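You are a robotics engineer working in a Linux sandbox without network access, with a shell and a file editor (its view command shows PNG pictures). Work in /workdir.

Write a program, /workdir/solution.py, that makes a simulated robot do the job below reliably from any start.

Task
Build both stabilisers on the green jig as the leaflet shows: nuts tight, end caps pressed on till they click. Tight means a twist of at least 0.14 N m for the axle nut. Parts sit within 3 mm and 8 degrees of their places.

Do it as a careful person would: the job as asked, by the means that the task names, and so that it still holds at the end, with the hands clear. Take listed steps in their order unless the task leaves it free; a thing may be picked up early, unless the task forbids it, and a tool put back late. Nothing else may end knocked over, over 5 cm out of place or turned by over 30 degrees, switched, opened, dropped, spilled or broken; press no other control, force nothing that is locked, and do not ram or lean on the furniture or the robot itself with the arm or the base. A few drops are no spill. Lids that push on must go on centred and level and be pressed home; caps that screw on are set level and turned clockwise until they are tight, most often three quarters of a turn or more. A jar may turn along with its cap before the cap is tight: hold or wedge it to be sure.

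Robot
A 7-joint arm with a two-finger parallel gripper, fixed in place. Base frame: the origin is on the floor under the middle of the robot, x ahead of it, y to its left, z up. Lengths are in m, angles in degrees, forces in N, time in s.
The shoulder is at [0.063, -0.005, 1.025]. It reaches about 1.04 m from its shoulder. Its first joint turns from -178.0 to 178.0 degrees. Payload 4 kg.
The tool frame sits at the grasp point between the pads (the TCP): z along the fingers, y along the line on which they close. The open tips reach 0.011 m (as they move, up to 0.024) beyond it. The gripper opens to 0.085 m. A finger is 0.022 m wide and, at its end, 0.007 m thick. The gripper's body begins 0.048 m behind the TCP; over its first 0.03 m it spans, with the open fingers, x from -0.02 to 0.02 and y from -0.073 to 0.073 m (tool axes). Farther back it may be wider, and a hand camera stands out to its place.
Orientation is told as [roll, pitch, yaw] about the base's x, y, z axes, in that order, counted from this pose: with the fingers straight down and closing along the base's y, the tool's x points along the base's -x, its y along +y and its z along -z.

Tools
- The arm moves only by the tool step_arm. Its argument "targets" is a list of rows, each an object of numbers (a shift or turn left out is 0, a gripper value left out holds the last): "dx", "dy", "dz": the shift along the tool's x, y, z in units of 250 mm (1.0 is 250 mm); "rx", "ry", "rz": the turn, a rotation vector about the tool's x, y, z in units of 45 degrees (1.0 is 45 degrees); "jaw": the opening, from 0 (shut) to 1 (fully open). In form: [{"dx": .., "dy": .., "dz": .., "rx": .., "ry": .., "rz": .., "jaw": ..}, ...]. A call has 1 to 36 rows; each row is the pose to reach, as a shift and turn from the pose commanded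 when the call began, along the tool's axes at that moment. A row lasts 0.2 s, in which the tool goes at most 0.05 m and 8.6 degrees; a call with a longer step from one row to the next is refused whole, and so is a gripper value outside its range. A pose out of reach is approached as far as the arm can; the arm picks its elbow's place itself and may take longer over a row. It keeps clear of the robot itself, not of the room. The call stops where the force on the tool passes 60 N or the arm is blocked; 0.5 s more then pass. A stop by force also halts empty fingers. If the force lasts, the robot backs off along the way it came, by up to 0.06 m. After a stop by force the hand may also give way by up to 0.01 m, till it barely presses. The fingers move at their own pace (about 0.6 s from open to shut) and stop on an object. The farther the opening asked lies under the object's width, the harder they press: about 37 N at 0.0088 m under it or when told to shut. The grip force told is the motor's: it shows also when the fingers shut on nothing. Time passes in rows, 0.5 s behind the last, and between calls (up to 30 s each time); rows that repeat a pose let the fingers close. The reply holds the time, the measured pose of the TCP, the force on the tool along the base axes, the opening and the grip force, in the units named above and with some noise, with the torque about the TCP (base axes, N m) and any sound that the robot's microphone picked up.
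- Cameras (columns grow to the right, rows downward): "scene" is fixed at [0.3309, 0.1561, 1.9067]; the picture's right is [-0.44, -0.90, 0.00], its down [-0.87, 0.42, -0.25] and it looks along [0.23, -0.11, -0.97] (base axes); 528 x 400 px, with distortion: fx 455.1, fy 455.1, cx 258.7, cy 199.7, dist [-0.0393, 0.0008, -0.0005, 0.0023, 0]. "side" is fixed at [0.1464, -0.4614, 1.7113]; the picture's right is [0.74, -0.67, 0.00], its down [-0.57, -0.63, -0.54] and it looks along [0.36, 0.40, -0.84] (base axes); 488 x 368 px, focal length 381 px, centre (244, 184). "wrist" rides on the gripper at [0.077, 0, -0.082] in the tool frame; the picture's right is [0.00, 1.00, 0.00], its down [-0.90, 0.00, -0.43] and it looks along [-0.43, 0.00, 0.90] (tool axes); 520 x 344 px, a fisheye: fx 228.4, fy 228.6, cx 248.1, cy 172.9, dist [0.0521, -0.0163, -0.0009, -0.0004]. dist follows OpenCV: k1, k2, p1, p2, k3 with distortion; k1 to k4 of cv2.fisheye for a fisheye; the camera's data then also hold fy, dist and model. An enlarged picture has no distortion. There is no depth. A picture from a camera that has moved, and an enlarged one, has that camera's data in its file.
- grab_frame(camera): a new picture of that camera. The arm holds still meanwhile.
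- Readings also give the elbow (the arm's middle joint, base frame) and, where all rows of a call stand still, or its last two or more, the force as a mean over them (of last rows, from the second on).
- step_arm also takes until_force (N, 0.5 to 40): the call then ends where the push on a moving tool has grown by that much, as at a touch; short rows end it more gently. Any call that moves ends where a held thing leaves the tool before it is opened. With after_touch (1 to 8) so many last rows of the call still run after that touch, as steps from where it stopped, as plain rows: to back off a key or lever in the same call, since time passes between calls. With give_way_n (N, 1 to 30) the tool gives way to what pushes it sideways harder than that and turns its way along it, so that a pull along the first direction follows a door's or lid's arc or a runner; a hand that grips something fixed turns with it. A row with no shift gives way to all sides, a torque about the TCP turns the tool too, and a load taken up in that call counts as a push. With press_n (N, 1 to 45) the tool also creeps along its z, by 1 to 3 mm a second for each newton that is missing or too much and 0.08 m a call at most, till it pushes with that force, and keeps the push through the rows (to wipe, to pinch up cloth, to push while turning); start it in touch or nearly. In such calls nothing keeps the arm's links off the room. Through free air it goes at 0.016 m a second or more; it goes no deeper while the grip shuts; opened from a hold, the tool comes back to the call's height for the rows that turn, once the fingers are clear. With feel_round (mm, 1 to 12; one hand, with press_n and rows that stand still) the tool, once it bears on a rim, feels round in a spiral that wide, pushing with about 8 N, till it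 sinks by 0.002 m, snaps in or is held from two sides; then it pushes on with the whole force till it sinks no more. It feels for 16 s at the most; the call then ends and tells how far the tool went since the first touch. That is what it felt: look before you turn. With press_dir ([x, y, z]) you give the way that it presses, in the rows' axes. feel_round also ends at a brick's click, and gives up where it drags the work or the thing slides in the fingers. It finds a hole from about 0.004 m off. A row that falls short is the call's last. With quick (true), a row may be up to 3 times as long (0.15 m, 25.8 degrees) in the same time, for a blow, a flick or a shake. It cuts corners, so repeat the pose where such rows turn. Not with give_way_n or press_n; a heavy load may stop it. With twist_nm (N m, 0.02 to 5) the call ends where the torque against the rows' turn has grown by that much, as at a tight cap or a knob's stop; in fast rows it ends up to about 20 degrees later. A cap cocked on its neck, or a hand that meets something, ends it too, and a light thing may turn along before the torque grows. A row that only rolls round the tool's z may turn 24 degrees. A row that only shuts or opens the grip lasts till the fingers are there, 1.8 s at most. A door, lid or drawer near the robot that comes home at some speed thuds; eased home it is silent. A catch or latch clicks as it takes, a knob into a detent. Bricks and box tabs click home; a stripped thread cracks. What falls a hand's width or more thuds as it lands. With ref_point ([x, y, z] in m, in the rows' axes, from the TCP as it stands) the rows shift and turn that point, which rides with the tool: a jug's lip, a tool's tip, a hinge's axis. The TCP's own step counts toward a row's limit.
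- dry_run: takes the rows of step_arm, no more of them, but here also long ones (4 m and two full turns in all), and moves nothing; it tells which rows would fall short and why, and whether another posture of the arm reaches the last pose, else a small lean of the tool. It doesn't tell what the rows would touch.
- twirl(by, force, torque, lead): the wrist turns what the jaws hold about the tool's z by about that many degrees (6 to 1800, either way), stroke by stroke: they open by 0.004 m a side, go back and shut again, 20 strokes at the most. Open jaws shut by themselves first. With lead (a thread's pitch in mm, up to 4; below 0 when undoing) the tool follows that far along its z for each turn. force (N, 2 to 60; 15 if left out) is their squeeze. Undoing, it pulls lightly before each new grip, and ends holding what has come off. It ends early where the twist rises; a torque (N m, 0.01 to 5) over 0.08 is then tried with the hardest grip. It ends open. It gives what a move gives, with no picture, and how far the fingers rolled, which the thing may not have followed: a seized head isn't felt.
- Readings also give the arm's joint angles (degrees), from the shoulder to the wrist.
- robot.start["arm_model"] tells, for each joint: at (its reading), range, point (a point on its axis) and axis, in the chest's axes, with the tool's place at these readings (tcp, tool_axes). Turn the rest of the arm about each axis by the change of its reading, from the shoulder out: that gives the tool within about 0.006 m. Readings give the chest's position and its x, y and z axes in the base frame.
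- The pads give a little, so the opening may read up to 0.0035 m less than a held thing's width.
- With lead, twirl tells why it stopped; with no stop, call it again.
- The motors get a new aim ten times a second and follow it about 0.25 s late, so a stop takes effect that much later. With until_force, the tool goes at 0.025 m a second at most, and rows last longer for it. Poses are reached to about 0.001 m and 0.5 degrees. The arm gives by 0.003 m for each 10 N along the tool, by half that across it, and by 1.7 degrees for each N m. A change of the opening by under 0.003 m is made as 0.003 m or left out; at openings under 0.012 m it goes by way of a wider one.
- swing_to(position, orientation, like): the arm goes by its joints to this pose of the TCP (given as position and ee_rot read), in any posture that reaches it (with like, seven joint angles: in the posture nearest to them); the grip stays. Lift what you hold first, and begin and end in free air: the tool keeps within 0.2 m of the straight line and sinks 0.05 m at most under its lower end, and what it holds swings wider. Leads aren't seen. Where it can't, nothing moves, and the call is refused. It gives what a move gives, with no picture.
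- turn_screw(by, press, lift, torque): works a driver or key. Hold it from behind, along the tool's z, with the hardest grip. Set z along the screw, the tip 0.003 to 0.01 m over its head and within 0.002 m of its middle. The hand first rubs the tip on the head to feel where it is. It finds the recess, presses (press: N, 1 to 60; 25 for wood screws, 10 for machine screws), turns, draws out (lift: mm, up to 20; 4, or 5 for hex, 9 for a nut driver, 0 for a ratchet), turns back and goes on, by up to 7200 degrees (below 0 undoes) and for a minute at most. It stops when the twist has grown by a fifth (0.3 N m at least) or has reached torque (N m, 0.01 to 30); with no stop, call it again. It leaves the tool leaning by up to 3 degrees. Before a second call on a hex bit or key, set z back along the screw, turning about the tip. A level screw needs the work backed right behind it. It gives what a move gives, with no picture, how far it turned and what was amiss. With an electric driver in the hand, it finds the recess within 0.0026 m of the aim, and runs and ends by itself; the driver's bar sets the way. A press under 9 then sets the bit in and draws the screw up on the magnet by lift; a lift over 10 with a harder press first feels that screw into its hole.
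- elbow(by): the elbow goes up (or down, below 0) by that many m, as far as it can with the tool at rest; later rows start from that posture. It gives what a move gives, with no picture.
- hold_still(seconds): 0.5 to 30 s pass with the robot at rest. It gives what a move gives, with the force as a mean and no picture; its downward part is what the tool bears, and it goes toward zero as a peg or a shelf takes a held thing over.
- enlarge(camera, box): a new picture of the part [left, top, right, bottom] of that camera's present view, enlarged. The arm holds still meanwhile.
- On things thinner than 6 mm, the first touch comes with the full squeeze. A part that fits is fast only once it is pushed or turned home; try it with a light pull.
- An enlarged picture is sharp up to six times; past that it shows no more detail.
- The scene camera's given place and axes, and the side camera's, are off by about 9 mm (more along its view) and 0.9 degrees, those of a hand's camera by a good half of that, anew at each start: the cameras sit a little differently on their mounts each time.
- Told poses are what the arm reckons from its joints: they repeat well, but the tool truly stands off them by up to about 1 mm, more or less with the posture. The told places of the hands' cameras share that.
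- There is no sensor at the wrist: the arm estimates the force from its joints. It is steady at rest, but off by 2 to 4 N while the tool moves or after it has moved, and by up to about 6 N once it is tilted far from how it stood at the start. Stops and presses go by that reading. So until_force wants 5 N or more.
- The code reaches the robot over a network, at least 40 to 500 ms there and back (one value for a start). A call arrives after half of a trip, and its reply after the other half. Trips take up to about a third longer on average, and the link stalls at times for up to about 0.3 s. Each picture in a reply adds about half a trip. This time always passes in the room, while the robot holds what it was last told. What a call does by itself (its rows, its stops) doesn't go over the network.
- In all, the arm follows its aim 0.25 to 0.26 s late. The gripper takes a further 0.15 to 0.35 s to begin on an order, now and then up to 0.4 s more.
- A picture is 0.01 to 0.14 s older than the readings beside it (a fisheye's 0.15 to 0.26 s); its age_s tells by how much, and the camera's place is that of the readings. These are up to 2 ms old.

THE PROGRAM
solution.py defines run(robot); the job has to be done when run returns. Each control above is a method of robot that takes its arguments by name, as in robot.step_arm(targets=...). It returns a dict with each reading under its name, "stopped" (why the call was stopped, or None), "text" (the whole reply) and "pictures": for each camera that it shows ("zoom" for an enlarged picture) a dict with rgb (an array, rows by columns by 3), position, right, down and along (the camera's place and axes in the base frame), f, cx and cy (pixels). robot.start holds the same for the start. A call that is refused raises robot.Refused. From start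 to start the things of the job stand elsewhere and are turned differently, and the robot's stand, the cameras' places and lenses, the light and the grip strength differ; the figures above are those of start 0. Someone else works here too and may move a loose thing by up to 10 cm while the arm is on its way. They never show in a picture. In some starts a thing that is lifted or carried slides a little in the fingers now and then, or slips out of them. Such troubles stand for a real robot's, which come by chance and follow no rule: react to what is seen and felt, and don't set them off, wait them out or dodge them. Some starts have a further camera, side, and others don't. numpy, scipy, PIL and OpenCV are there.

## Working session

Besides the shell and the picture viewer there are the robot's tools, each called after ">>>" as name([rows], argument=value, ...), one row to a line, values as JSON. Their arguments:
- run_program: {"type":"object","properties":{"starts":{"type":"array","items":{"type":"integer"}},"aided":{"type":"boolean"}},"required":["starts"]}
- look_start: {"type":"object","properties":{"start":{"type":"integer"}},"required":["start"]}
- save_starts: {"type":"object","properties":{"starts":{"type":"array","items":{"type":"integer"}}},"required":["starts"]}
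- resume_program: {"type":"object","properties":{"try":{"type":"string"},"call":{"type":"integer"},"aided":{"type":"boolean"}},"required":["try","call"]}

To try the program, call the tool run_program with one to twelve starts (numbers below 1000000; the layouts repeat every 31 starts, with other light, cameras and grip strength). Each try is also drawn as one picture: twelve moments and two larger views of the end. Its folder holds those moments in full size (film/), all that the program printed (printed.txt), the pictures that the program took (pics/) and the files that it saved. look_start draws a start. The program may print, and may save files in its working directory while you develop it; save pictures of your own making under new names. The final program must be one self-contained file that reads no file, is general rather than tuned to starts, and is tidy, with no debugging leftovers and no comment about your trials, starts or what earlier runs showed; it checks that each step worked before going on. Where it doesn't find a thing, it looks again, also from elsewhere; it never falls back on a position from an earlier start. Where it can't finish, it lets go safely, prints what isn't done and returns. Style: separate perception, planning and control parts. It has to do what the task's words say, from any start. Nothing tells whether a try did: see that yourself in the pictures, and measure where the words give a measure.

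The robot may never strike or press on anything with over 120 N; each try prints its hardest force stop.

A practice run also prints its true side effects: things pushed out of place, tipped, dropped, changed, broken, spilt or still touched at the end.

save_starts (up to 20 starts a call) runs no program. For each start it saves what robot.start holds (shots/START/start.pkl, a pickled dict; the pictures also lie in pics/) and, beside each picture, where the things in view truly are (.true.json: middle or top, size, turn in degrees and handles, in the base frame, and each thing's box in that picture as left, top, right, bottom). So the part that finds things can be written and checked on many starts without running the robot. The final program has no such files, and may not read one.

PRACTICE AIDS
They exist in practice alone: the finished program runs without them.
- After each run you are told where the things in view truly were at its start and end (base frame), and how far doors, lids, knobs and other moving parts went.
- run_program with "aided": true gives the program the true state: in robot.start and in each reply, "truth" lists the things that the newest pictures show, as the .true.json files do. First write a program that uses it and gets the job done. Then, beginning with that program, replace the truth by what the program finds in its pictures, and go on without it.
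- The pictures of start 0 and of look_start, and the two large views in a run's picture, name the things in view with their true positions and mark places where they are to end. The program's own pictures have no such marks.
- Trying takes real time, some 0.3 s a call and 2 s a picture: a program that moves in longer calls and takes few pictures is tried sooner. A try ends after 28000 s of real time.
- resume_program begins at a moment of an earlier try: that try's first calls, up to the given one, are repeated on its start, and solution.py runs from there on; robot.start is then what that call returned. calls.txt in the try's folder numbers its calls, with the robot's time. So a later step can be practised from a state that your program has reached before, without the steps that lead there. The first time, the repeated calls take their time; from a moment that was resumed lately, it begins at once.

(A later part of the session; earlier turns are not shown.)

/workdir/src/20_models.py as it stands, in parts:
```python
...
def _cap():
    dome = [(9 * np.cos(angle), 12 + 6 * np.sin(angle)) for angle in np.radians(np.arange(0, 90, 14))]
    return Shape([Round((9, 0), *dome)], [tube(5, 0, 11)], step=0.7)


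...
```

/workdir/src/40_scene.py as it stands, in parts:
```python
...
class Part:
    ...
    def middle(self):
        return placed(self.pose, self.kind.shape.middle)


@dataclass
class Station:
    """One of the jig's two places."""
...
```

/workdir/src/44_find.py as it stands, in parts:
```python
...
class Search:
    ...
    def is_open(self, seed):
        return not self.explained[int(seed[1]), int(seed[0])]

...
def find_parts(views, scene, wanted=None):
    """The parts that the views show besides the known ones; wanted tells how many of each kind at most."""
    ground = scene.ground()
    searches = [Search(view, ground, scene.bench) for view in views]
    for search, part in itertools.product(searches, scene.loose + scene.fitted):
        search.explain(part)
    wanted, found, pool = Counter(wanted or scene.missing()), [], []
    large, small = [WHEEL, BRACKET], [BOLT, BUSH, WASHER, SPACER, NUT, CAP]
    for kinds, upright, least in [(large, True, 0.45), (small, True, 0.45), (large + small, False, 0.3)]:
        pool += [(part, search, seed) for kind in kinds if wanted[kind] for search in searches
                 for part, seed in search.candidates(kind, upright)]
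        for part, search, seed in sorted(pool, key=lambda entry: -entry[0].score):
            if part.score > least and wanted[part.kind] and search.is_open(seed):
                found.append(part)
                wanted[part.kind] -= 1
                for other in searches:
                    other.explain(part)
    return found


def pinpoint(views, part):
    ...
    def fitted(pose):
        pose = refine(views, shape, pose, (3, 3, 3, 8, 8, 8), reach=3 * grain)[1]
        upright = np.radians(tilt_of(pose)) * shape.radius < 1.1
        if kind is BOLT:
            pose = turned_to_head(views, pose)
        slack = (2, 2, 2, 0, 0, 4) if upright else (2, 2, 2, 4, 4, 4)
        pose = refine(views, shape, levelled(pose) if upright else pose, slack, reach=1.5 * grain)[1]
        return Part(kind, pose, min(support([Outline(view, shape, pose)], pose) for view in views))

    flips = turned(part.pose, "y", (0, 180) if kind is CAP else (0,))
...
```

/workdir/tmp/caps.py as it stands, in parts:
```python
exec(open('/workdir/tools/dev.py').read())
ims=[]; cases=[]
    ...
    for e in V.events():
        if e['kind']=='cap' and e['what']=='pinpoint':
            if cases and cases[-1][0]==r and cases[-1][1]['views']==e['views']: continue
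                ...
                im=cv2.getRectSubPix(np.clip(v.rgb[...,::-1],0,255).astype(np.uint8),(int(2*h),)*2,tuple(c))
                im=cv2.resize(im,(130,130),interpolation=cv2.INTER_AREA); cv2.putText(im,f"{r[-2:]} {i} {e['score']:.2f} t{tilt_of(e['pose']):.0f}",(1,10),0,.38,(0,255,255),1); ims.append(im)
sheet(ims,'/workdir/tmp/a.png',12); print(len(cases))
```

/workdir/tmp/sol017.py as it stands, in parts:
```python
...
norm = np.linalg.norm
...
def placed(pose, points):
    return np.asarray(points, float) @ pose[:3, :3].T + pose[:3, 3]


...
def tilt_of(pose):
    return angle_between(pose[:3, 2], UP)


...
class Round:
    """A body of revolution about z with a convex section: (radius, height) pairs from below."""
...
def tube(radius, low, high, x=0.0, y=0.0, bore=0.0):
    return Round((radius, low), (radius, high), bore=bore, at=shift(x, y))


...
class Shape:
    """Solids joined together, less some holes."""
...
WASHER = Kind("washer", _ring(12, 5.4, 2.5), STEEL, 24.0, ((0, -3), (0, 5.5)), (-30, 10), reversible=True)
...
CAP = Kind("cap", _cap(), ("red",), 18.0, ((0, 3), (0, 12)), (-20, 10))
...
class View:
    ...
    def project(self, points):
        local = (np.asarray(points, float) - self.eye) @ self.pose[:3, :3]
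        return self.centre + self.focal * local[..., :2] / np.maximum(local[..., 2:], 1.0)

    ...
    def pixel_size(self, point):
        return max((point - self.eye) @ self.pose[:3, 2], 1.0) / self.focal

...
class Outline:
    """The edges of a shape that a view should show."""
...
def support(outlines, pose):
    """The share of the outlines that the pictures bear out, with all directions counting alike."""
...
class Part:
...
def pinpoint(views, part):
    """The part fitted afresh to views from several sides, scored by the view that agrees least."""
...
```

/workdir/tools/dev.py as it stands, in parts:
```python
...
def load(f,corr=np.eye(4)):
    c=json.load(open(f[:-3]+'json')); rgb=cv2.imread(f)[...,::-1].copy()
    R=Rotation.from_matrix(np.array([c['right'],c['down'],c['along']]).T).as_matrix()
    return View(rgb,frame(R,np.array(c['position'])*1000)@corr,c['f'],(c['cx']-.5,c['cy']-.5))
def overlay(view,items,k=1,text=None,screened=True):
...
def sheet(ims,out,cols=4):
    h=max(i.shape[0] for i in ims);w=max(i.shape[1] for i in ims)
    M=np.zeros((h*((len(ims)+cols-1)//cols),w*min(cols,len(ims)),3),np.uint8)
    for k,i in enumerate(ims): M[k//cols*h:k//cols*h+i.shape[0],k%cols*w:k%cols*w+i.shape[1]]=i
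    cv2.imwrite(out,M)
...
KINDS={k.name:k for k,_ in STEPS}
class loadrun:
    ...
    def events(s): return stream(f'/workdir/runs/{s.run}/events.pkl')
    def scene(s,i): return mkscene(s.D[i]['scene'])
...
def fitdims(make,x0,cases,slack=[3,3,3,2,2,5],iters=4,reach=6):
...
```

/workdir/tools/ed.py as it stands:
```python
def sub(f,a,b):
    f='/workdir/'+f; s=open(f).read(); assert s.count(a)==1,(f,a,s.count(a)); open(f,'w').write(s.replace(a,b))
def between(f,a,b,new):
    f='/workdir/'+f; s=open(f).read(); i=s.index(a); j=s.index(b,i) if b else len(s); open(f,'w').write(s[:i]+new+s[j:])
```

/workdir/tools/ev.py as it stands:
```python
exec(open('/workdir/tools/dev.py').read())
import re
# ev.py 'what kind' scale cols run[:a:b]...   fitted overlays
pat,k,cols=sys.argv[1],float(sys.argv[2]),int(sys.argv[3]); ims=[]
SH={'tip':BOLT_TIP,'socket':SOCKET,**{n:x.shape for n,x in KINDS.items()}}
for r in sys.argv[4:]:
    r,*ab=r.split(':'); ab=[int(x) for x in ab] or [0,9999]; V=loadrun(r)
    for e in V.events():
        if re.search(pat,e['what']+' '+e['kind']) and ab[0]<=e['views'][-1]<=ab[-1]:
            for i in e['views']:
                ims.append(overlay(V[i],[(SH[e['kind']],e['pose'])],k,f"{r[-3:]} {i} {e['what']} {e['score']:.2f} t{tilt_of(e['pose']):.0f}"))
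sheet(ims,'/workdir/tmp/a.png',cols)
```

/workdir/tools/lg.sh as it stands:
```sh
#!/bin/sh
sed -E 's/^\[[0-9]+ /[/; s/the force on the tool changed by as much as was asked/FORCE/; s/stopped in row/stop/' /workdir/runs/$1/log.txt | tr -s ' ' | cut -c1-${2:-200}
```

View /workdir/tmp/a.png

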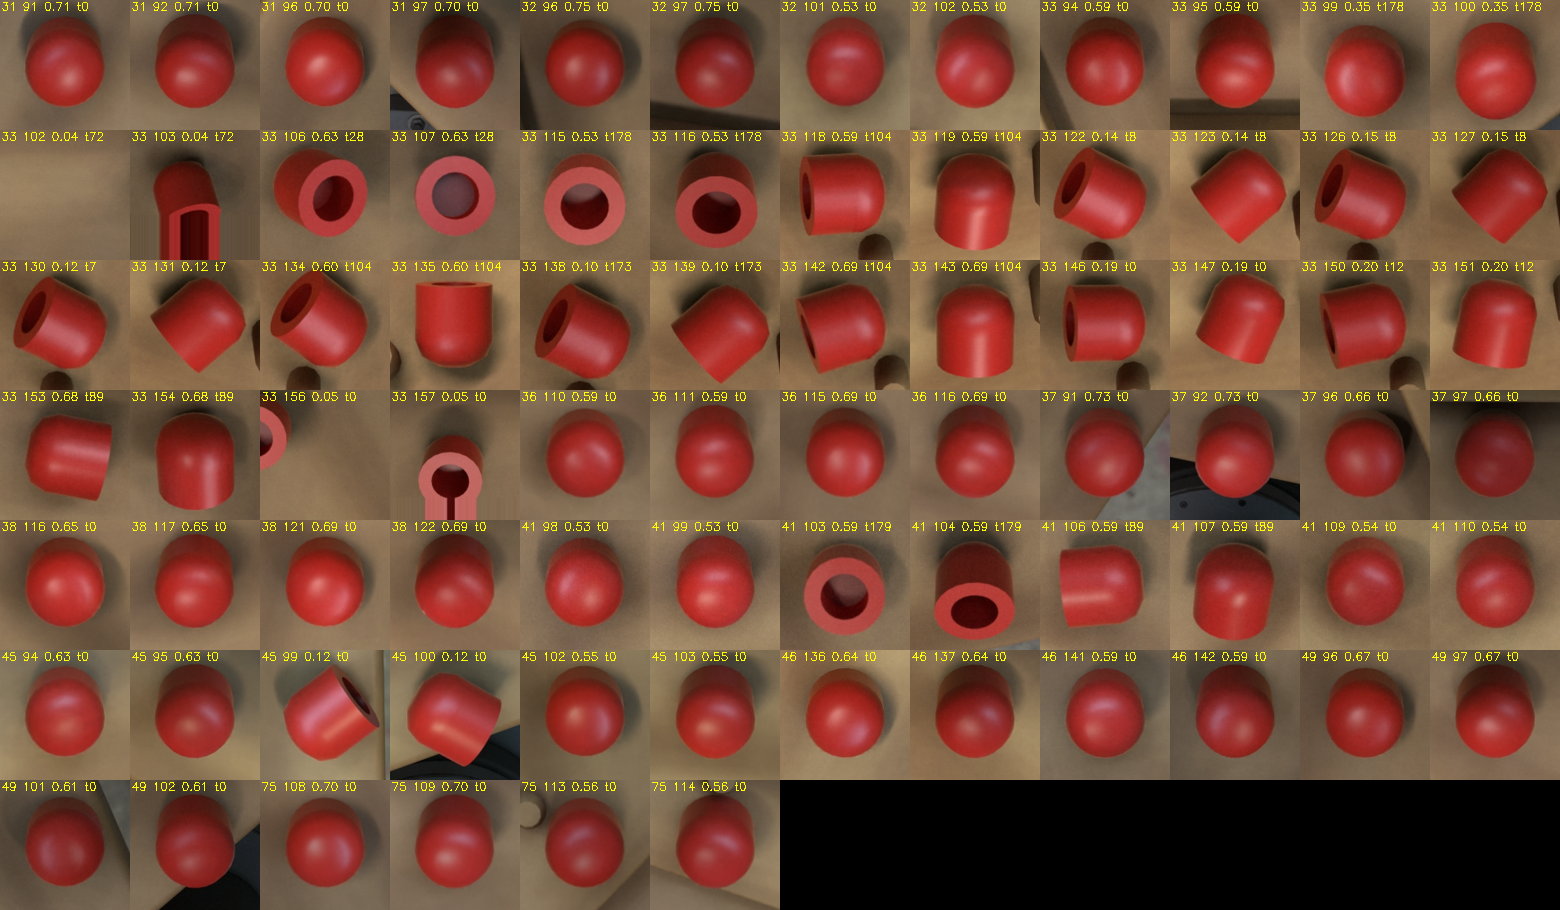

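```bash
cd /workdir && cat > tmp/caps2.py <<'E'
exec(open('/workdir/tools/dev.py').read())
ims=[]
for r,ids in (('017_start33',(115,118,134,153,94)),('017_start41',(103,106))):
    V=loadrun(r)
    for n in ids:
        e=[e for e in V.events() if e['kind']=='cap' and e['what']=='pinpoint' and e['views'][0]==n][-1]
        for i in e['views']:
            v=V[i]; m=placed(e['pose'],CAP.shape.middle); c=v.project(m); h=14/v.pixel_size(m); k=160/h
            im=overlay(v,[(CAP.shape,e['pose'])],k); im=cv2.getRectSubPix(im,(320,320),tuple((c+.5)*k))
            cv2.putText(im,f"{r[-2:]} {i} {e['score']:.2f} t{tilt_of(e['pose']):.0f}",(1,10),0,.38,(0,255,255),1); ims.append(im)
sheet(ims,'/workdir/tmp/a.png',5)
E
python tmp/caps2.py
```

```text
(no output)
```

View /workdir/tmp/a.png

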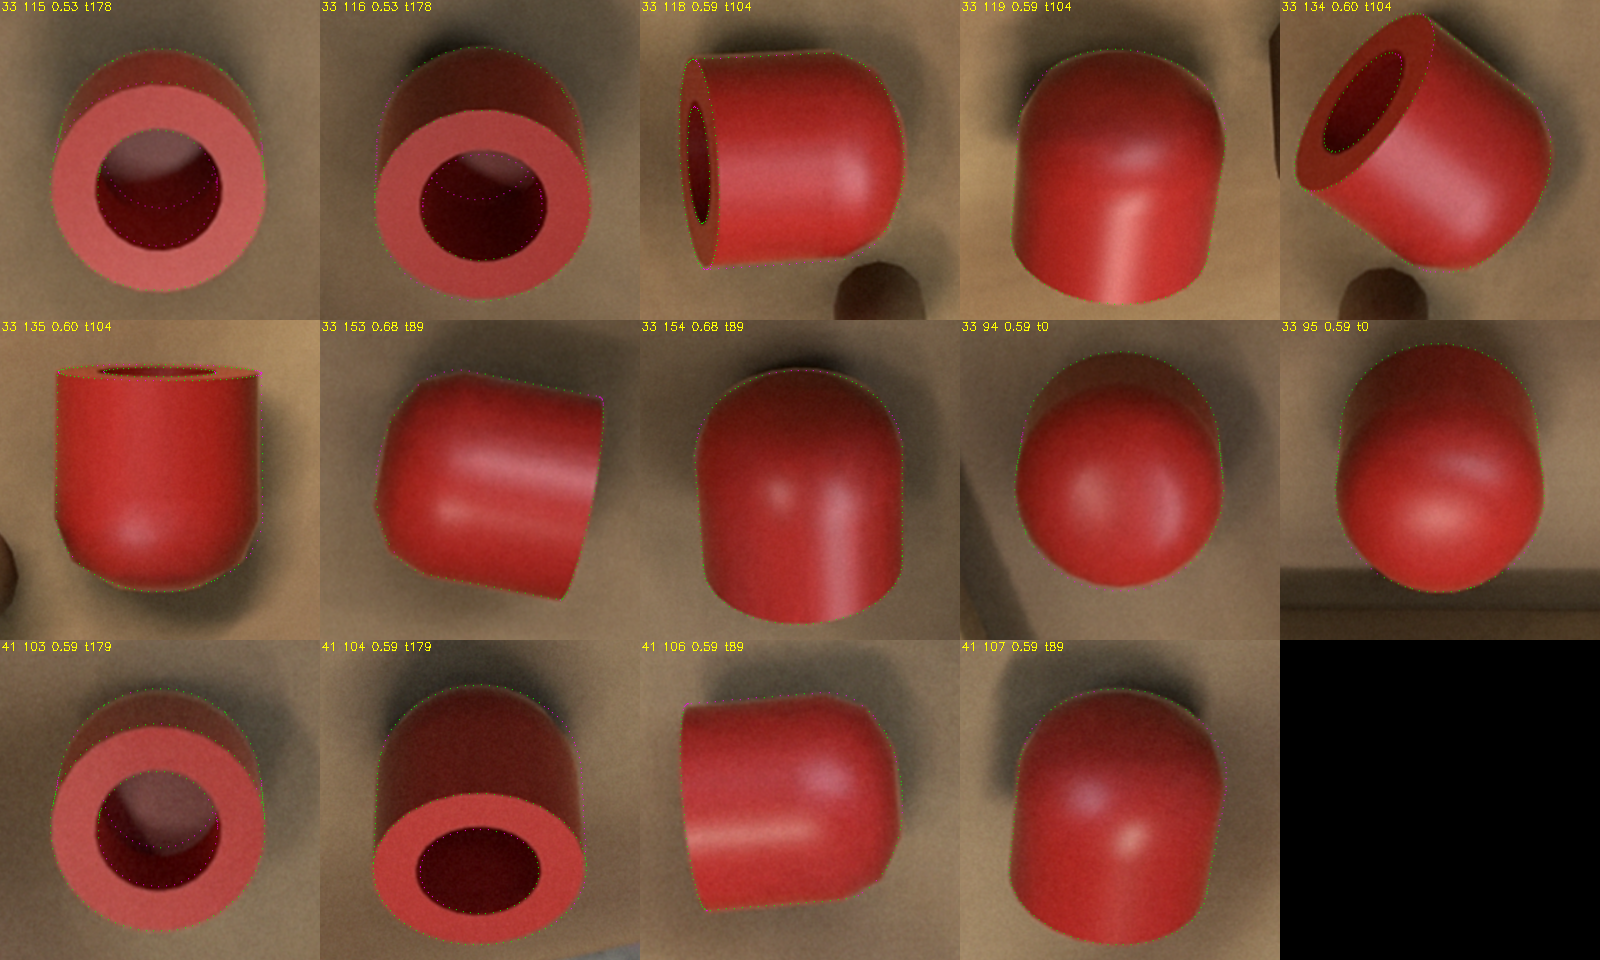

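```bash
cd /workdir && cat > tmp/caps3.py <<'E'
exec(open('/workdir/tools/dev.py').read())
cases=[]
for r,ids in (('017_start33',(115,118,134,153,94,142)),('017_start41',(103,106))):
    V=loadrun(r)
    for n in ids:
        e=[e for e in V.events() if e['kind']=='cap' and e['what']=='pinpoint' and e['views'][0]==n][-1]
        cases.append(([V[i] for i in e['views']],e['pose']))
def make(R,h,r1,z1,r2,z2,z3,b,d): return Shape([Round((R,0),(R,h),(r1,z1),(r2,z2),(.3,z3))],[tube(b,0,d)],step=.25)
x,poses=fitdims(make,[9,12.3,7.6,15.7,4,17.5,18,5.3,14.5],cases,slack=[2,2,2,4,4,4],reach=4)
print(x)
S=make(*x)
for (vs,_),p in zip(cases,poses): print([round(support([Outline(v,S,p)],p),2) for v in vs],tilt_of(p),placed(p,S.hull)[:,2].min())
E
time python tmp/caps3.py
```

```text
[ 8.91 11.64  7.51 15.57  4.2  17.38 17.54  5.28 14.4 ]
[np.float64(0.63), np.float64(0.71)] 179.3434088988378 739.2431043108381
[np.float64(0.7), np.float64(0.66)] 103.86933496649503 751.0648588737663
[np.float64(0.75), np.float64(0.61)] 103.61593533548624 751.6234703308575
[np.float64(0.67), np.float64(0.63)] 87.82111162054028 738.73368922944
[np.float64(0.59), np.float64(0.65)] 0.3834772706643312 739.8219683305018
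[np.float64(0.66), np.float64(0.69)] 103.83832968671793 750.8966993372807
[np.float64(0.76), np.float64(0.84)] 179.4770958007639 739.9915776584504
[np.float64(0.61), np.float64(0.62)] 88.95542245261319 738.8094260230222
real	0m39.484s
user	0m40.084s
sys	0m0.815s
```

```bash
cd /workdir && python - <<'E'
exec(open('/workdir/tools/ed.py').read())
between('src/20_models.py','def _cap():','def _ring','''def _cap():
    body = Round((9, 0), (9, 11.7), (7.7, 15.2), (7.1, 15.9), (4.2, 17.5), (0, 18))
    return Shape([body], [tube(5.3, 0, 14.4)], step=0.7)


''')
E
cat > tmp/caps4.py <<'E'
exec(open('/workdir/tools/dev.py').read())
_r=refine
LOG=[]
def refine(views,shape,pose,slack,*a,**k):
    r=_r(views,shape,pose,slack,*a,**k)
    if slack[0]==2:
        o=[Outline(v,shape,r[1]) for v in views]
        LOG.append(f"t{tilt_of(r[1]):.0f} z{placed(r[1],shape.hull)[:,2].min():.0f} {min(support([x],r[1]) for x in o):.2f} n{sum(x.total for x in o):.0f}")
    return r
for d in sorted(glob.glob('/workdir/runs/017_*')):
    r=os.path.basename(d); V=loadrun(r)
    for e in V.events():
        if e['kind']=='cap' and e['what']=='pinpoint':
            LOG.clear(); p=pinpoint([V[i] for i in e['views']],Part(CAP,e['guess']))
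            print(r[-2:],e['views'][0],f"g{tilt_of(e['guess']):.0f} -> t{tilt_of(p.pose):.0f} {p.score:.2f} |",' | '.join(LOG[:3]))
E
time python tmp/caps4.py
```

```text
31 91 g0 -> t0 0.42 | t0 z739 0.42 n288 | t180 z733 0.34 n286
31 96 g0 -> t0 0.38 | t0 z740 0.38 n287 | t179 z734 0.31 n286
32 96 g0 -> t179 0.42 | t0 z739 0.38 n281 | t179 z733 0.42 n282
32 101 g0 -> t0 0.36 | t0 z752 0.36 n287 | t179 z746 0.31 n286
33 94 g0 -> t0 0.37 | t0 z740 0.37 n290 | t179 z733 0.29 n287
33 99 g0 -> t179 0.16 | t0 z738 0.14 n289 | t179 z733 0.16 n287
33 99 g0 -> t179 0.17 | t0 z738 0.14 n289 | t179 z733 0.17 n287
33 102 g90 -> t92 0.05 | t92 z771 0.05 n294 | t90 z782 0.02 n285 | t78 z780 0.03 n307
33 102 g89 -> t93 0.06 | t100 z750 0.06 n269 | t93 z753 0.06 n304 | t88 z767 0.04 n289
33 106 g25 -> t150 0.61 | t28 z741 0.30 n282 | t150 z740 0.61 n260 | t32 z752 0.44 n284
33 115 g0 -> t179 0.54 | t0 z745 0.23 n290 | t179 z739 0.54 n288
33 118 g90 -> t104 0.36 | t84 z751 0.19 n294 | t86 z754 0.16 n275 | t103 z751 0.36 n303
33 122 g0 -> t6 0.11 | t6 z756 0.11 n294 | t175 z752 0.07 n291
33 122 g39 -> t68 0.15 | t39 z747 0.09 n295 | t138 z755 0.11 n300 | t68 z749 0.15 n311
33 126 g0 -> t7 0.12 | t7 z757 0.12 n293 | t175 z752 0.09 n292
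33 126 g104 -> t104 0.36 | t104 z751 0.36 n293 | t76 z751 0.21 n283 | t113 z751 0.26 n271
33 130 g0 -> t5 0.11 | t5 z756 0.11 n290 | t175 z750 0.09 n288
33 130 g38 -> t36 0.16 | t37 z747 0.15 n290 | t135 z755 0.14 n305 | t22 z754 0.12 n285
33 134 g87 -> t97 0.40 | t97 z751 0.40 n270 | t95 z752 0.16 n288 | t79 z752 0.15 n272
33 138 g0 -> t7 0.09 | t7 z756 0.09 n295 | t175 z750 0.08 n292
33 138 g38 -> t37 0.16 | t38 z746 0.15 n292 | t147 z747 0.16 n289 | t40 z746 0.12 n294
33 142 g87 -> t104 0.35 | t93 z751 0.21 n275 | t89 z752 0.13 n279 | t93 z751 0.20 n275
33 146 g0 -> t176 0.14 | t0 z759 0.11 n290 | t176 z748 0.14 n285
33 146 g103 -> t104 0.34 | t104 z751 0.34 n301 | t84 z752 0.10 n294 | t82 z752 0.21 n304
33 150 g0 -> t174 0.14 | t0 z759 0.13 n291 | t174 z745 0.14 n289
33 150 g103 -> t104 0.36 | t104 z751 0.36 n293 | t79 z751 0.16 n298 | t104 z751 0.36 n293
33 153 g90 -> t88 0.35 | t88 z739 0.35 n290 | t94 z739 0.21 n294 | t81 z738 0.25 n309
33 156 g0 -> t175 0.03 | t0 z781 0.03 n291 | t175 z775 0.03 n293
33 156 g27 -> t0 0.42 | t15 z753 0.24 n275 | t157 z781 0.04 n271 | t0 z756 0.42 n296
36 110 g0 -> t0 0.30 | t0 z740 0.30 n287 | t179 z734 0.27 n286
36 115 g0 -> t0 0.39 | t0 z740 0.39 n287 | t179 z734 0.35 n286
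37 91 g0 -> t0 0.40 | t0 z739 0.40 n286 | t179 z733 0.36 n286
37 96 g0 -> t179 0.37 | t0 z739 0.31 n276 | t179 z732 0.37 n280
38 116 g0 -> t0 0.35 | t0 z739 0.35 n289 | t179 z733 0.33 n286
38 121 g0 -> t0 0.39 | t0 z739 0.39 n289 | t179 z733 0.31 n286
41 98 g0 -> t0 0.35 | t0 z739 0.35 n287 | t179 z734 0.32 n287
41 103 g180 -> t180 0.55 | t180 z739 0.55 n293 | t0 z743 0.14 n294 | t179 z740 0.52 n293
41 106 g90 -> t90 0.30 | t90 z739 0.30 n288 | t90 z743 0.17 n277 | t86 z738 0.26 n303
41 109 g0 -> t0 0.34 | t0 z751 0.34 n287 | t179 z745 0.32 n286
45 94 g0 -> t0 0.39 | t0 z740 0.39 n289 | t179 z734 0.32 n286
45 99 g0 -> t178 0.10 | t0 z748 0.06 n289 | t178 z737 0.10 n285
45 99 g90 -> t90 0.38 | t90 z741 0.37 n297 | t93 z742 0.17 n299 | t90 z741 0.38 n297
45 102 g0 -> t0 0.33 | t0 z741 0.33 n290 | t177 z734 0.31 n284
46 136 g0 -> t0 0.37 | t0 z751 0.37 n287 | t179 z745 0.34 n287
46 141 g0 -> t0 0.38 | t0 z739 0.38 n288 | t179 z733 0.34 n287
49 96 g0 -> t0 0.35 | t0 z739 0.35 n288 | t179 z733 0.29 n286
49 101 g0 -> t0 0.37 | t0 z739 0.37 n288 | t179 z733 0.32 n286
75 108 g0 -> t0 0.37 | t0 z738 0.37 n288 | t179 z732 0.34 n287
75 113 g0 -> t0 0.29 | t0 z751 0.29 n289 | t179 z745 0.29 n287
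real	1m13.397s
user	2m9.676s
sys	0m3.222s
```

```bash
cd /workdir && sed -i 's/(4.2, 17.5), (0, 18))/(4.2, 17.5), (1, 17.9))/' src/20_models.py && time python tmp/caps4.py
```

```text
31 91 g0 -> t0 0.86 | t0 z739 0.86 n125 | t179 z733 0.40 n252
31 96 g0 -> t0 0.85 | t0 z740 0.85 n124 | t179 z734 0.36 n251
32 96 g0 -> t0 0.82 | t0 z739 0.82 n121 | t179 z733 0.47 n251
32 101 g0 -> t0 0.76 | t0 z752 0.76 n124 | t179 z746 0.36 n251
33 94 g0 -> t0 0.83 | t0 z740 0.83 n125 | t179 z734 0.34 n252
33 99 g0 -> t0 0.24 | t0 z738 0.24 n125 | t179 z733 0.20 n250
33 99 g0 -> t0 0.21 | t0 z738 0.21 n125 | t179 z733 0.20 n251
33 102 g90 -> t69 0.04 | t88 z781 0.02 n135 | t93 z781 0.03 n212 | t48 z780 0.02 n127
33 102 g89 -> t81 0.45 | t93 z746 0.11 n136 | t84 z770 0.13 n187 | t99 z742 0.18 n134
33 106 g25 -> t150 0.79 | t29 z742 0.53 n121 | t150 z740 0.79 n228 | t31 z742 0.45 n122
33 115 g0 -> t179 0.69 | t0 z745 0.26 n126 | t179 z739 0.69 n251
33 118 g90 -> t104 0.60 | t89 z751 0.56 n133 | t90 z755 0.20 n185 | t85 z751 0.44 n133
33 122 g0 -> t10 0.13 | t10 z754 0.13 n123 | t175 z752 0.08 n252
33 122 g39 -> t34 0.26 | t34 z747 0.26 n126 | t147 z747 0.15 n243 | t20 z750 0.24 n127
33 126 g0 -> t13 0.23 | t13 z751 0.23 n124 | t175 z752 0.10 n251
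33 126 g104 -> t104 0.68 | t104 z751 0.68 n176 | t81 z748 0.25 n164 | t80 z751 0.40 n134
33 130 g0 -> t11 0.15 | t11 z752 0.15 n124 | t174 z750 0.11 n252
33 130 g38 -> t35 0.28 | t35 z747 0.28 n126 | t147 z747 0.16 n243 | t13 z751 0.24 n124
33 134 g87 -> t104 0.61 | t97 z751 0.53 n176 | t91 z749 0.33 n157 | t63 z750 0.37 n138
33 138 g0 -> t10 0.12 | t10 z754 0.12 n125 | t173 z750 0.11 n252
33 138 g38 -> t36 0.31 | t36 z747 0.29 n127 | t147 z747 0.18 n242 | t13 z751 0.25 n124
33 142 g87 -> t104 0.74 | t95 z751 0.52 n133 | t89 z757 0.10 n183 | t70 z749 0.28 n134
33 146 g0 -> t0 0.18 | t0 z759 0.18 n125 | t176 z742 0.16 n252
33 146 g103 -> t104 0.53 | t104 z751 0.52 n171 | t80 z751 0.25 n174 | t88 z749 0.36 n134
33 150 g0 -> t9 0.34 | t9 z757 0.34 n122 | t169 z749 0.14 n250
33 150 g103 -> t104 0.76 | t104 z751 0.76 n163 | t81 z752 0.22 n175 | t93 z752 0.48 n134
33 153 g90 -> t88 0.69 | t88 z739 0.69 n135 | t86 z742 0.25 n179 | t88 z739 0.69 n134
33 156 g0 -> t0 0.05 | t0 z777 0.05 n125 | t175 z775 0.03 n254
33 156 g27 -> t150 0.35 | t26 z746 0.20 n117 | t150 z739 0.35 n233 | t45 z743 0.20 n127
36 110 g0 -> t0 0.61 | t0 z740 0.61 n124 | t179 z734 0.29 n252
36 115 g0 -> t0 0.84 | t0 z740 0.84 n124 | t179 z734 0.41 n252
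37 91 g0 -> t0 0.81 | t0 z739 0.81 n124 | t179 z734 0.42 n252
37 96 g0 -> t0 0.68 | t0 z739 0.68 n120 | t179 z732 0.41 n251
38 116 g0 -> t0 0.75 | t0 z739 0.75 n125 | t179 z733 0.40 n251
38 121 g0 -> t0 0.85 | t0 z739 0.85 n125 | t179 z733 0.37 n251
41 98 g0 -> t0 0.72 | t0 z739 0.72 n124 | t179 z734 0.37 n252
41 103 g180 -> t180 0.74 | t180 z740 0.73 n245 | t0 z745 0.18 n130 | t178 z740 0.58 n245
41 106 g90 -> t90 0.65 | t90 z739 0.65 n135 | t86 z742 0.22 n181 | t97 z738 0.51 n135
41 109 g0 -> t0 0.73 | t0 z751 0.73 n124 | t179 z745 0.36 n251
45 94 g0 -> t0 0.84 | t0 z740 0.84 n125 | t179 z734 0.38 n252
45 99 g0 -> t10 0.14 | t10 z742 0.14 n120 | t175 z737 0.10 n252
45 99 g90 -> t90 0.78 | t90 z741 0.78 n168 | t92 z741 0.21 n172 | t77 z740 0.38 n133
45 102 g0 -> t0 0.76 | t0 z741 0.76 n125 | t177 z734 0.36 n252
46 136 g0 -> t0 0.81 | t0 z751 0.81 n125 | t179 z745 0.40 n251
46 141 g0 -> t0 0.71 | t0 z739 0.71 n125 | t179 z733 0.39 n251
49 96 g0 -> t0 0.77 | t0 z739 0.77 n125 | t179 z733 0.34 n252
49 101 g0 -> t0 0.82 | t0 z739 0.82 n125 | t179 z733 0.38 n251
75 108 g0 -> t0 0.80 | t0 z738 0.80 n125 | t179 z733 0.40 n251
75 113 g0 -> t0 0.63 | t0 z751 0.63 n125 | t179 z745 0.34 n251
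real	0m58.052s
user	1m25.665s
sys	0m2.928s
```

```bash
cd /workdir && tools/lg.sh 017_start33 220 | sed -n '/v98\]/,/v104\]/p' | head -30; python tools/ev.py 'pinpoint cap' 1 4 017_start33:99:103
```

```text
[t1441 c556 v98] onbolt cap 0.73 [ 0.2 0.6 -0.3 1.4 -0.8 -0.1]
[t1441 c556 v98] FIT cap right
[t1452 c562 v100] pinpoint cap 0.35/t178@400,-248 z -10.20 [ 0.1 -0.2 -5.9]
[t1452 c562 v100] found 2 views 1 cap 0.67@400,-248
[t1452 c562 v100] pinpoint cap 0.36/t178@400,-248 z -10.22 [ 0.2 -0.4 -5.2]
[t1469 c568 v100] picked lean -165.04 [ 6.7 -0. 14.3] op 17.90 16.10 [ -1.4 38.2 10.8 107.3 -22.6 46.6 -29.5]
[t1479 c571 v101] held cap 0.34 [-11.2 -0.1 10.7 0. 32.3 -0. ]
[t1490 c573 v101] let go at [208.6 97.7 -13.9] tilt 91.82 [ 0. -1.6 -0.7]
[t1493 c575 v101] set down cap 1.00/t90@199,99
[t1504 c581 v103] pinpoint cap 0.04/t72@207,108 z 26.80 [11.4 1. 42.5]
[t1504 c581 v103] found 2 views 1 cap 0.40/t89@241,96
[t1504 c581 v103] pinpoint cap 0.27/t96@240,96 z -11.06 [-0.5 1.1 1.1]
[t1504 c581 v103] MISHAP the cap is no longer where it was seen
[t1504 c581 v103] FIT cap right
[t1513 c585 v105] found 2 views 1 cap 0.70/t25@242,97
[t1524 c591 v107] pinpoint cap 0.63/t28@242,97 z -15.74 [0.4 0.3 1.7]
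[t1538 c597 v107] picked lean -20.05 [-2.9 0. 26.4] op 17.90 16.00 [ 32.6 62.4 5.5 48.3 -9.8 75.6 -35.5]
[t1543 c600 v108] held cap 0.57 [-1.4 0. -1.1 -0.2 -0.1 -0.1]
[t1543 c600 v108] tip 0.39 [ 0.4 -0.1]
[t1556 c605 v108] wiggle 0.60 0 dz -0.20 [ 1.1 0.7 15.9]
[t1561 c606 v108] wiggle 1.10 0 dz -0.10 [ 0.9 0.6 14.2]
[t1566 c607 v108] wiggle 1.70 0 dz -0.20 [ 0.6 0.2 14.5]
[t1566 c607 v108] enter False [1.4 1.4 1.5] [ 0.6 0.2 14.5]
[t1573 c611 v109] held cap 0.64 [ 0.2 0.1 -1.7 0.1 -1.2 0. ]
[t1573 c611 v109] tip 0.55 [0. 0.5]
[t1586 c616 v109] wiggle 0.60 0 dz -0.90 [ 1.4 1.6 13.5]
[t1591 c617 v109] wiggle 1.10 0 dz -0.20 [ 1.7 1.3 13.4]
[t1596 c618 v109] wiggle 1.70 0 dz -0.50 [ 1.5 1. 11.2]
[t1596 c618 v109] enter False [2.4 1.6 0.7] [ 1.5 1. 11.2]
[t1602 c622 v110] held cap 0.47 [-1. -0. -0.5 0.2 -1. 0.1]
```

View /workdir/tmp/a.png

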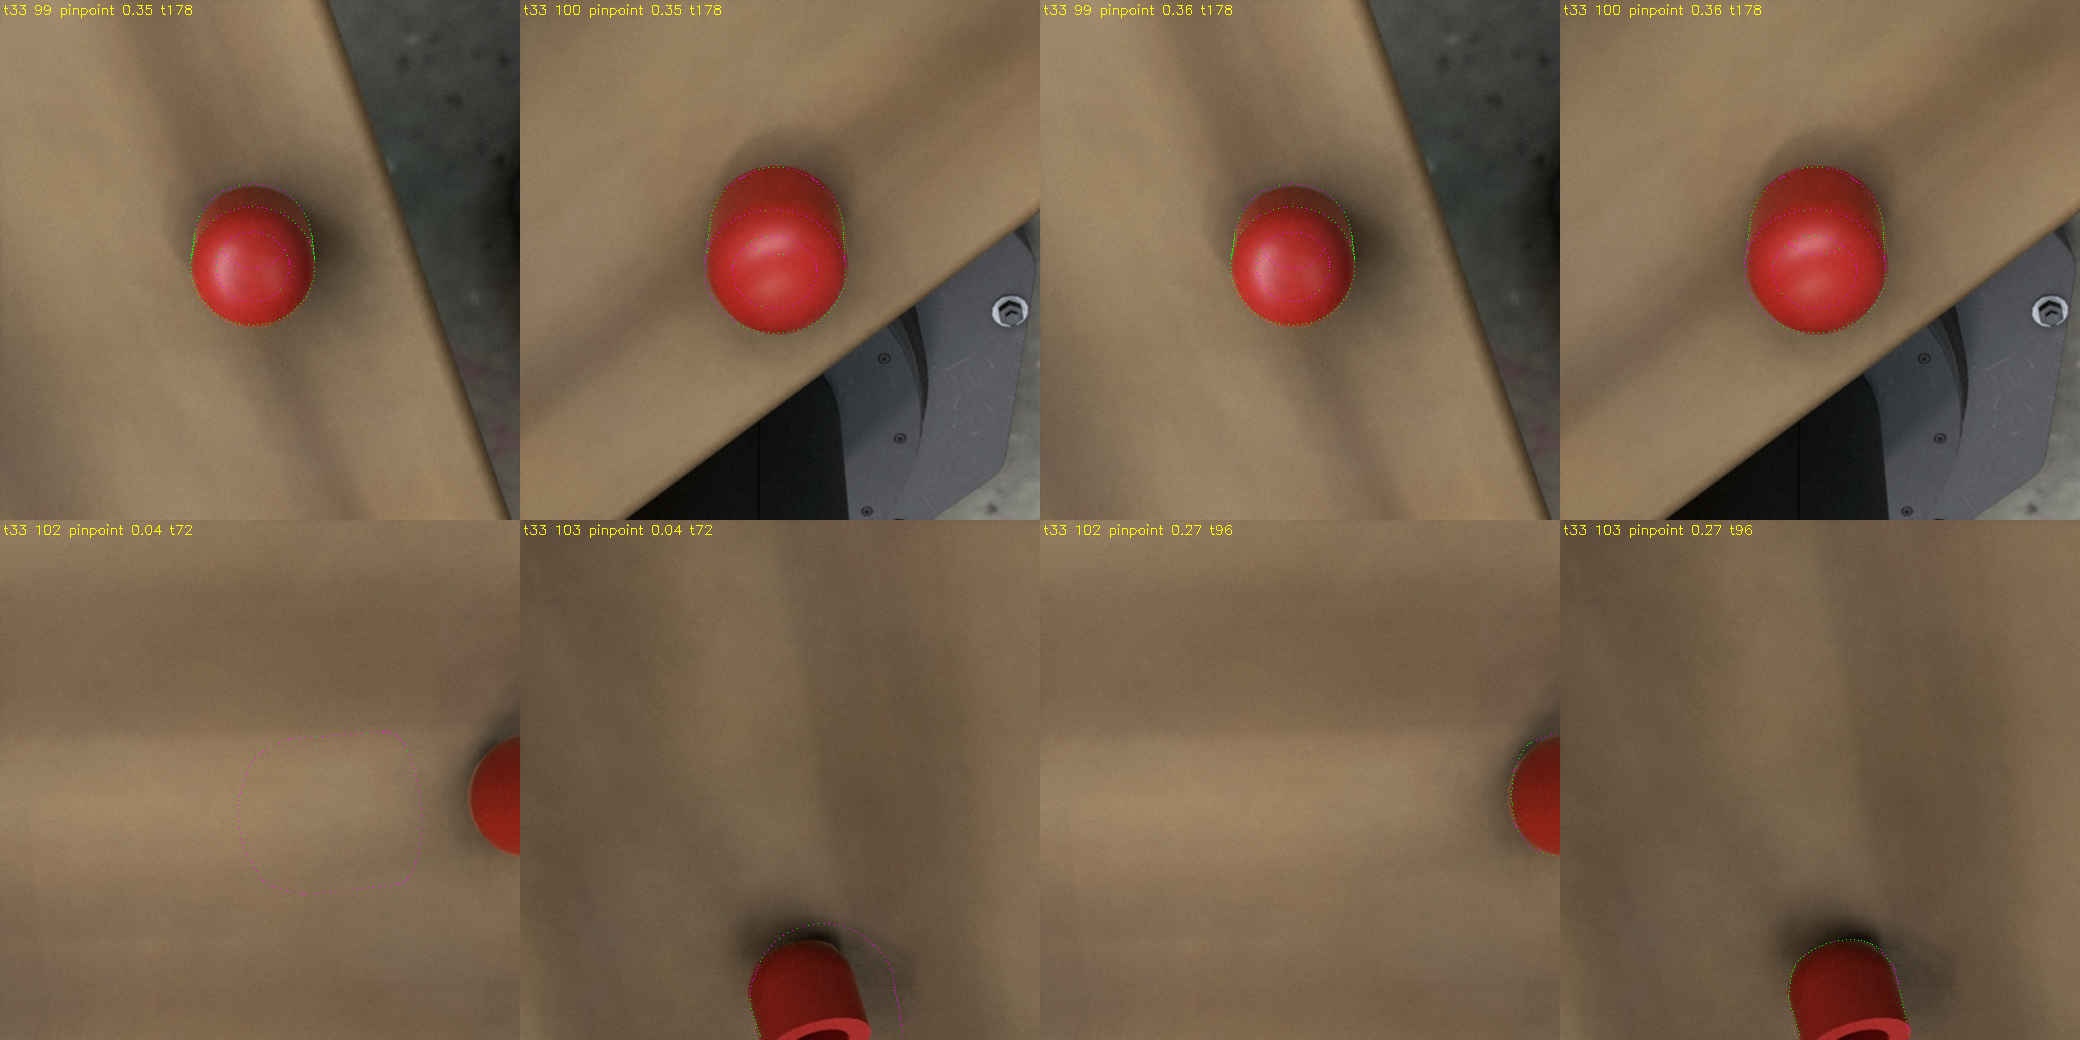

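```bash
cd /workdir && python - <<'E'
exec(open('/workdir/tools/ed.py').read())
sub('src/44_find.py','''        return Part(kind, pose, min(support([Outline(view, shape, pose)], pose) for view in views))
''','''        # The arm's reckoning differs a little between the views, so each may shift the part by itself.
        return Part(kind, pose, min(refine([view], shape, pose, (0.3, 0.3, 0, 0, 0, 0))[0] for view in views))
''')
sub('src/44_find.py','''            if part.score > least and wanted[part.kind] and search.is_open(seed):
''','''            if (part.score > least and wanted[part.kind] and search.is_open(seed)
                    and not any(map(part.coincides_with, scene.loose + scene.fitted + found))):
''')
sub('src/40_scene.py','''        return placed(self.pose, self.kind.shape.middle)
''','''        return placed(self.pose, self.kind.shape.middle)

    def coincides_with(self, other):
        return other.kind is self.kind and norm(other.middle - self.middle) < 0.8 * self.kind.width
''')
E
cat > tmp/pp.py <<'E'
exec(open('/workdir/tools/dev.py').read())
out=[]
for d in sorted(glob.glob(f'/workdir/runs/{sys.argv[2]}_*'))[int(sys.argv[1])::2]:
    r=os.path.basename(d); V=loadrun(r)
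    for e in V.events():
        if e['what']=='pinpoint':
            k=KINDS[e['kind']]; vs=[V[i] for i in e['views']]; sc=V.scene(e['views'][0]); part=Part(k,e['guess'])
            for v in vs: v.screens=v.screens[:1]+[(o.kind.shape,o.pose) for o in sc.loose+sc.fitted if not (o.kind is k and norm(o.middle-part.middle)<45 and k is not WASHER or o.coincides_with(part)) and norm(o.middle-part.middle)<2*o.kind.shape.radius]
            p=pinpoint(vs,part)
            out.append((k.name,f"{r[-2:]}/{e['views'][0]}:{e['score']:.2f}>{p.score:.2f}"+(f"t{tilt_of(p.pose):.0f}" if tilt_of(p.pose)>1 else ''),p.score))
pickle.dump(out,open(f'/workdir/tmp/pp{sys.argv[1]}.pkl','wb'))
E
export OMP_NUM_THREADS=1; time (python tmp/pp.py 0 017 & python tmp/pp.py 1 017; wait); python - <<'E'
import pickle,numpy as np
o=sum((pickle.load(open(f'/workdir/tmp/pp{i}.pkl','rb')) for i in (0,1)),[])
for k in sorted({x[0] for x in o}):
    s=sorted([x for x in o if x[0]==k],key=lambda x:x[2]); print(k,len(s),'med',round(np.median([x[2] for x in s]),2),' '.join(x[1].replace('0.','.') for x in s[:24 if k=='cap' else 8]))
E
```

```text
bolt 43 med 0.71 46/40:.39>.39t94 46/40:.39>.39t94 75/28:.45>.49t97 75/28:.45>.49t97 46/32:.50>.51t59 46/36:.51>.52t59 41/28:.57>.61 50/30:.65>.67
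bracket 22 med 0.75 41/76:.61>.65 38/91:.64>.66 33/72:.70>.68 75/82:.69>.70 32/70:.67>.71 36/84:.73>.71 46/111:.68>.72 32/66:.73>.73
bush 23 med 0.83 37/33:.63>.65 36/47:.64>.66 46/62:.75>.76 41/33:.77>.79 41/37:.80>.80 33/38:.69>.81 38/51:.79>.81 31/33:.76>.82
cap 49 med 0.78 33/102:.04>.03t69 33/156:.05>.06 33/138:.10>.12t10 33/122:.14>.13t10 45/99:.12>.13t10 33/130:.12>.16t11 33/146:.19>.18 33/126:.15>.29t13 33/138:.31>.31t36 33/130:.30>.32t35 33/122:.28>.33t34 33/150:.20>.34t9 33/102:.27>.48t81 33/156:.51>.65t45 33/134:.60>.67t104 37/96:.66>.69 41/109:.54>.73 33/142:.69>.74t104 75/113:.56>.75 33/153:.68>.76t88 33/146:.56>.76t104 41/106:.59>.77t90 33/150:.73>.77t104 32/101:.53>.77
nut 27 med 0.87 38/103:.74>.75t90 75/94:.79>.79 32/82:.79>.79 31/81:.77>.80 32/86:.80>.80 41/88:.82>.82 49/86:.83>.84 46/128:.68>.85t90
spacer 30 med 0.86 46/100:.73>.73t90 41/61:.37>.74t90 46/96:.28>.75t90 41/57:.26>.75t90 41/57:.25>.75t90 41/61:.37>.75t90 46/96:.28>.75t90 32/62:.82>.82
washer 48 med 0.84 36/92:.75>.77 32/74:.78>.78 32/78:.77>.78 32/50:.78>.78 41/53:.34>.79 41/53:.34>.79 75/86:.77>.80 32/54:.79>.80
wheel 26 med 0.76 75/49:.72>.73t10 41/41:.74>.74 75/58:.74>.74 33/42:.73>.74t8 75/45:.74>.74t11 45/40:.74>.75t10 38/59:.73>.75 41/45:.71>.75
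real	3m9.544s
user	5m34.608s
sys	0m4.667s
```

```bash
cd /workdir && python tools/ev.py 'pinpoint bolt' .8 4 017_start46:32:41 017_start75:28:29; tools/lg.sh 017_start46 200 | sed -n '/v31\]/,/v45\]/p' | grep -v "head \|socket\| tip " | head -60
```

```text
[t125 c78 v31] found 14 views 18 bracket 0.84@197,-114 bracket 0.82@-191,-119 wheel 0.81/t8@-523,-100 wheel 0.81@432,-110 washer 0.95@-286,-76 washer 0.95@292,-118 washer 0.95@-286,-126 washer 0.94@29
[t125 c78 v31] FIT bolt left
[t166 c84 v33] pinpoint bolt 0.50/t59@-414,7 z -15.20 [ 0.1 -0.5 1.9]
[t180 c88 v33] said: stop 1: FORCE; the commanded pose now lies on the row's line, as far along as the tool got [ 0.2 -0.1 -0.6] op 25.50
[t184 c91 v33] MISHAP the fingers missed the bolt
[t184 c91 v33] FIT bolt left
[t187 c95 v35] found 2 views 2 bush 0.76@-339,-125 bolt 0.39/t61@-415,7
[t209 c101 v37] pinpoint bolt 0.51/t59@-414,6 z -14.88 [ 0.2 -0.5 0.9]
[t224 c106 v37] picked lean -80.12 [-38. 0. 27.7] op 9.50 31.70 [ 85.1 64. -1.9 45.8 13.2 51. -30. ]
[t232 c109 v38] held bolt 0.54 [ 0.4 0.4 0.3 -0.1 -0. -0.1]
[t238 c112 v39] let go at [ 11.7 -203.1 -10.5] tilt 90.35 [-1.6 0.3 -1.9]
[t241 c114 v39] set down bolt 1.00/t90@0,-160
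[t251 c120 v41] pinpoint bolt 0.39/t94@-1,-159 z -9.00 [-0.4 1.4 -1.6]
[t251 c120 v41] found 2 views 1 bolt 0.55/t95@0,-160
[t251 c120 v41] pinpoint bolt 0.39/t94@-1,-159 z -9.00 [0.7 1.5 2. ]
[t272 c125 v41] picked lean -65.28 [-42.7 0. 41.1] op 9.50 32.00 [50.9 60.5 -7.4 61.7 7.4 87.1 0.3]
[t282 c128 v42] held bolt 0.67 [0.2 0.3 2.5 0.1 0.9 0.1]
[t287 c130 v43] said: out of reach, approached as far as the arm can: row 1 [-3.1 2.9 -1.9] op 9.50
[t287 c130 v43] elbow [ 20. 79.8 -53.4 60.2 0.1 86.4 116.2] [ 33.3 69.8 -15.3 60.9 -31.6 92.6 136.9]
[t299 c133 v43] let go at [ -2. -140.3 -20.8] tilt 2.49 [-0.1 -0.4 4.7]
[t302 c135 v43] set down bolt 1.00@0,-140
[t306 c136 v43] said: out of reach, approached as far as the arm can: row 1 [ 0.4 -0.2 -0.2] op 24.00
[t306 c136 v43] elbow [116.6 81.7 75.4 81.5 -14.8 70.3 -94.7] [ 93.2 60.1 18.1 80.3 37.8 78.5 -137.2]
```

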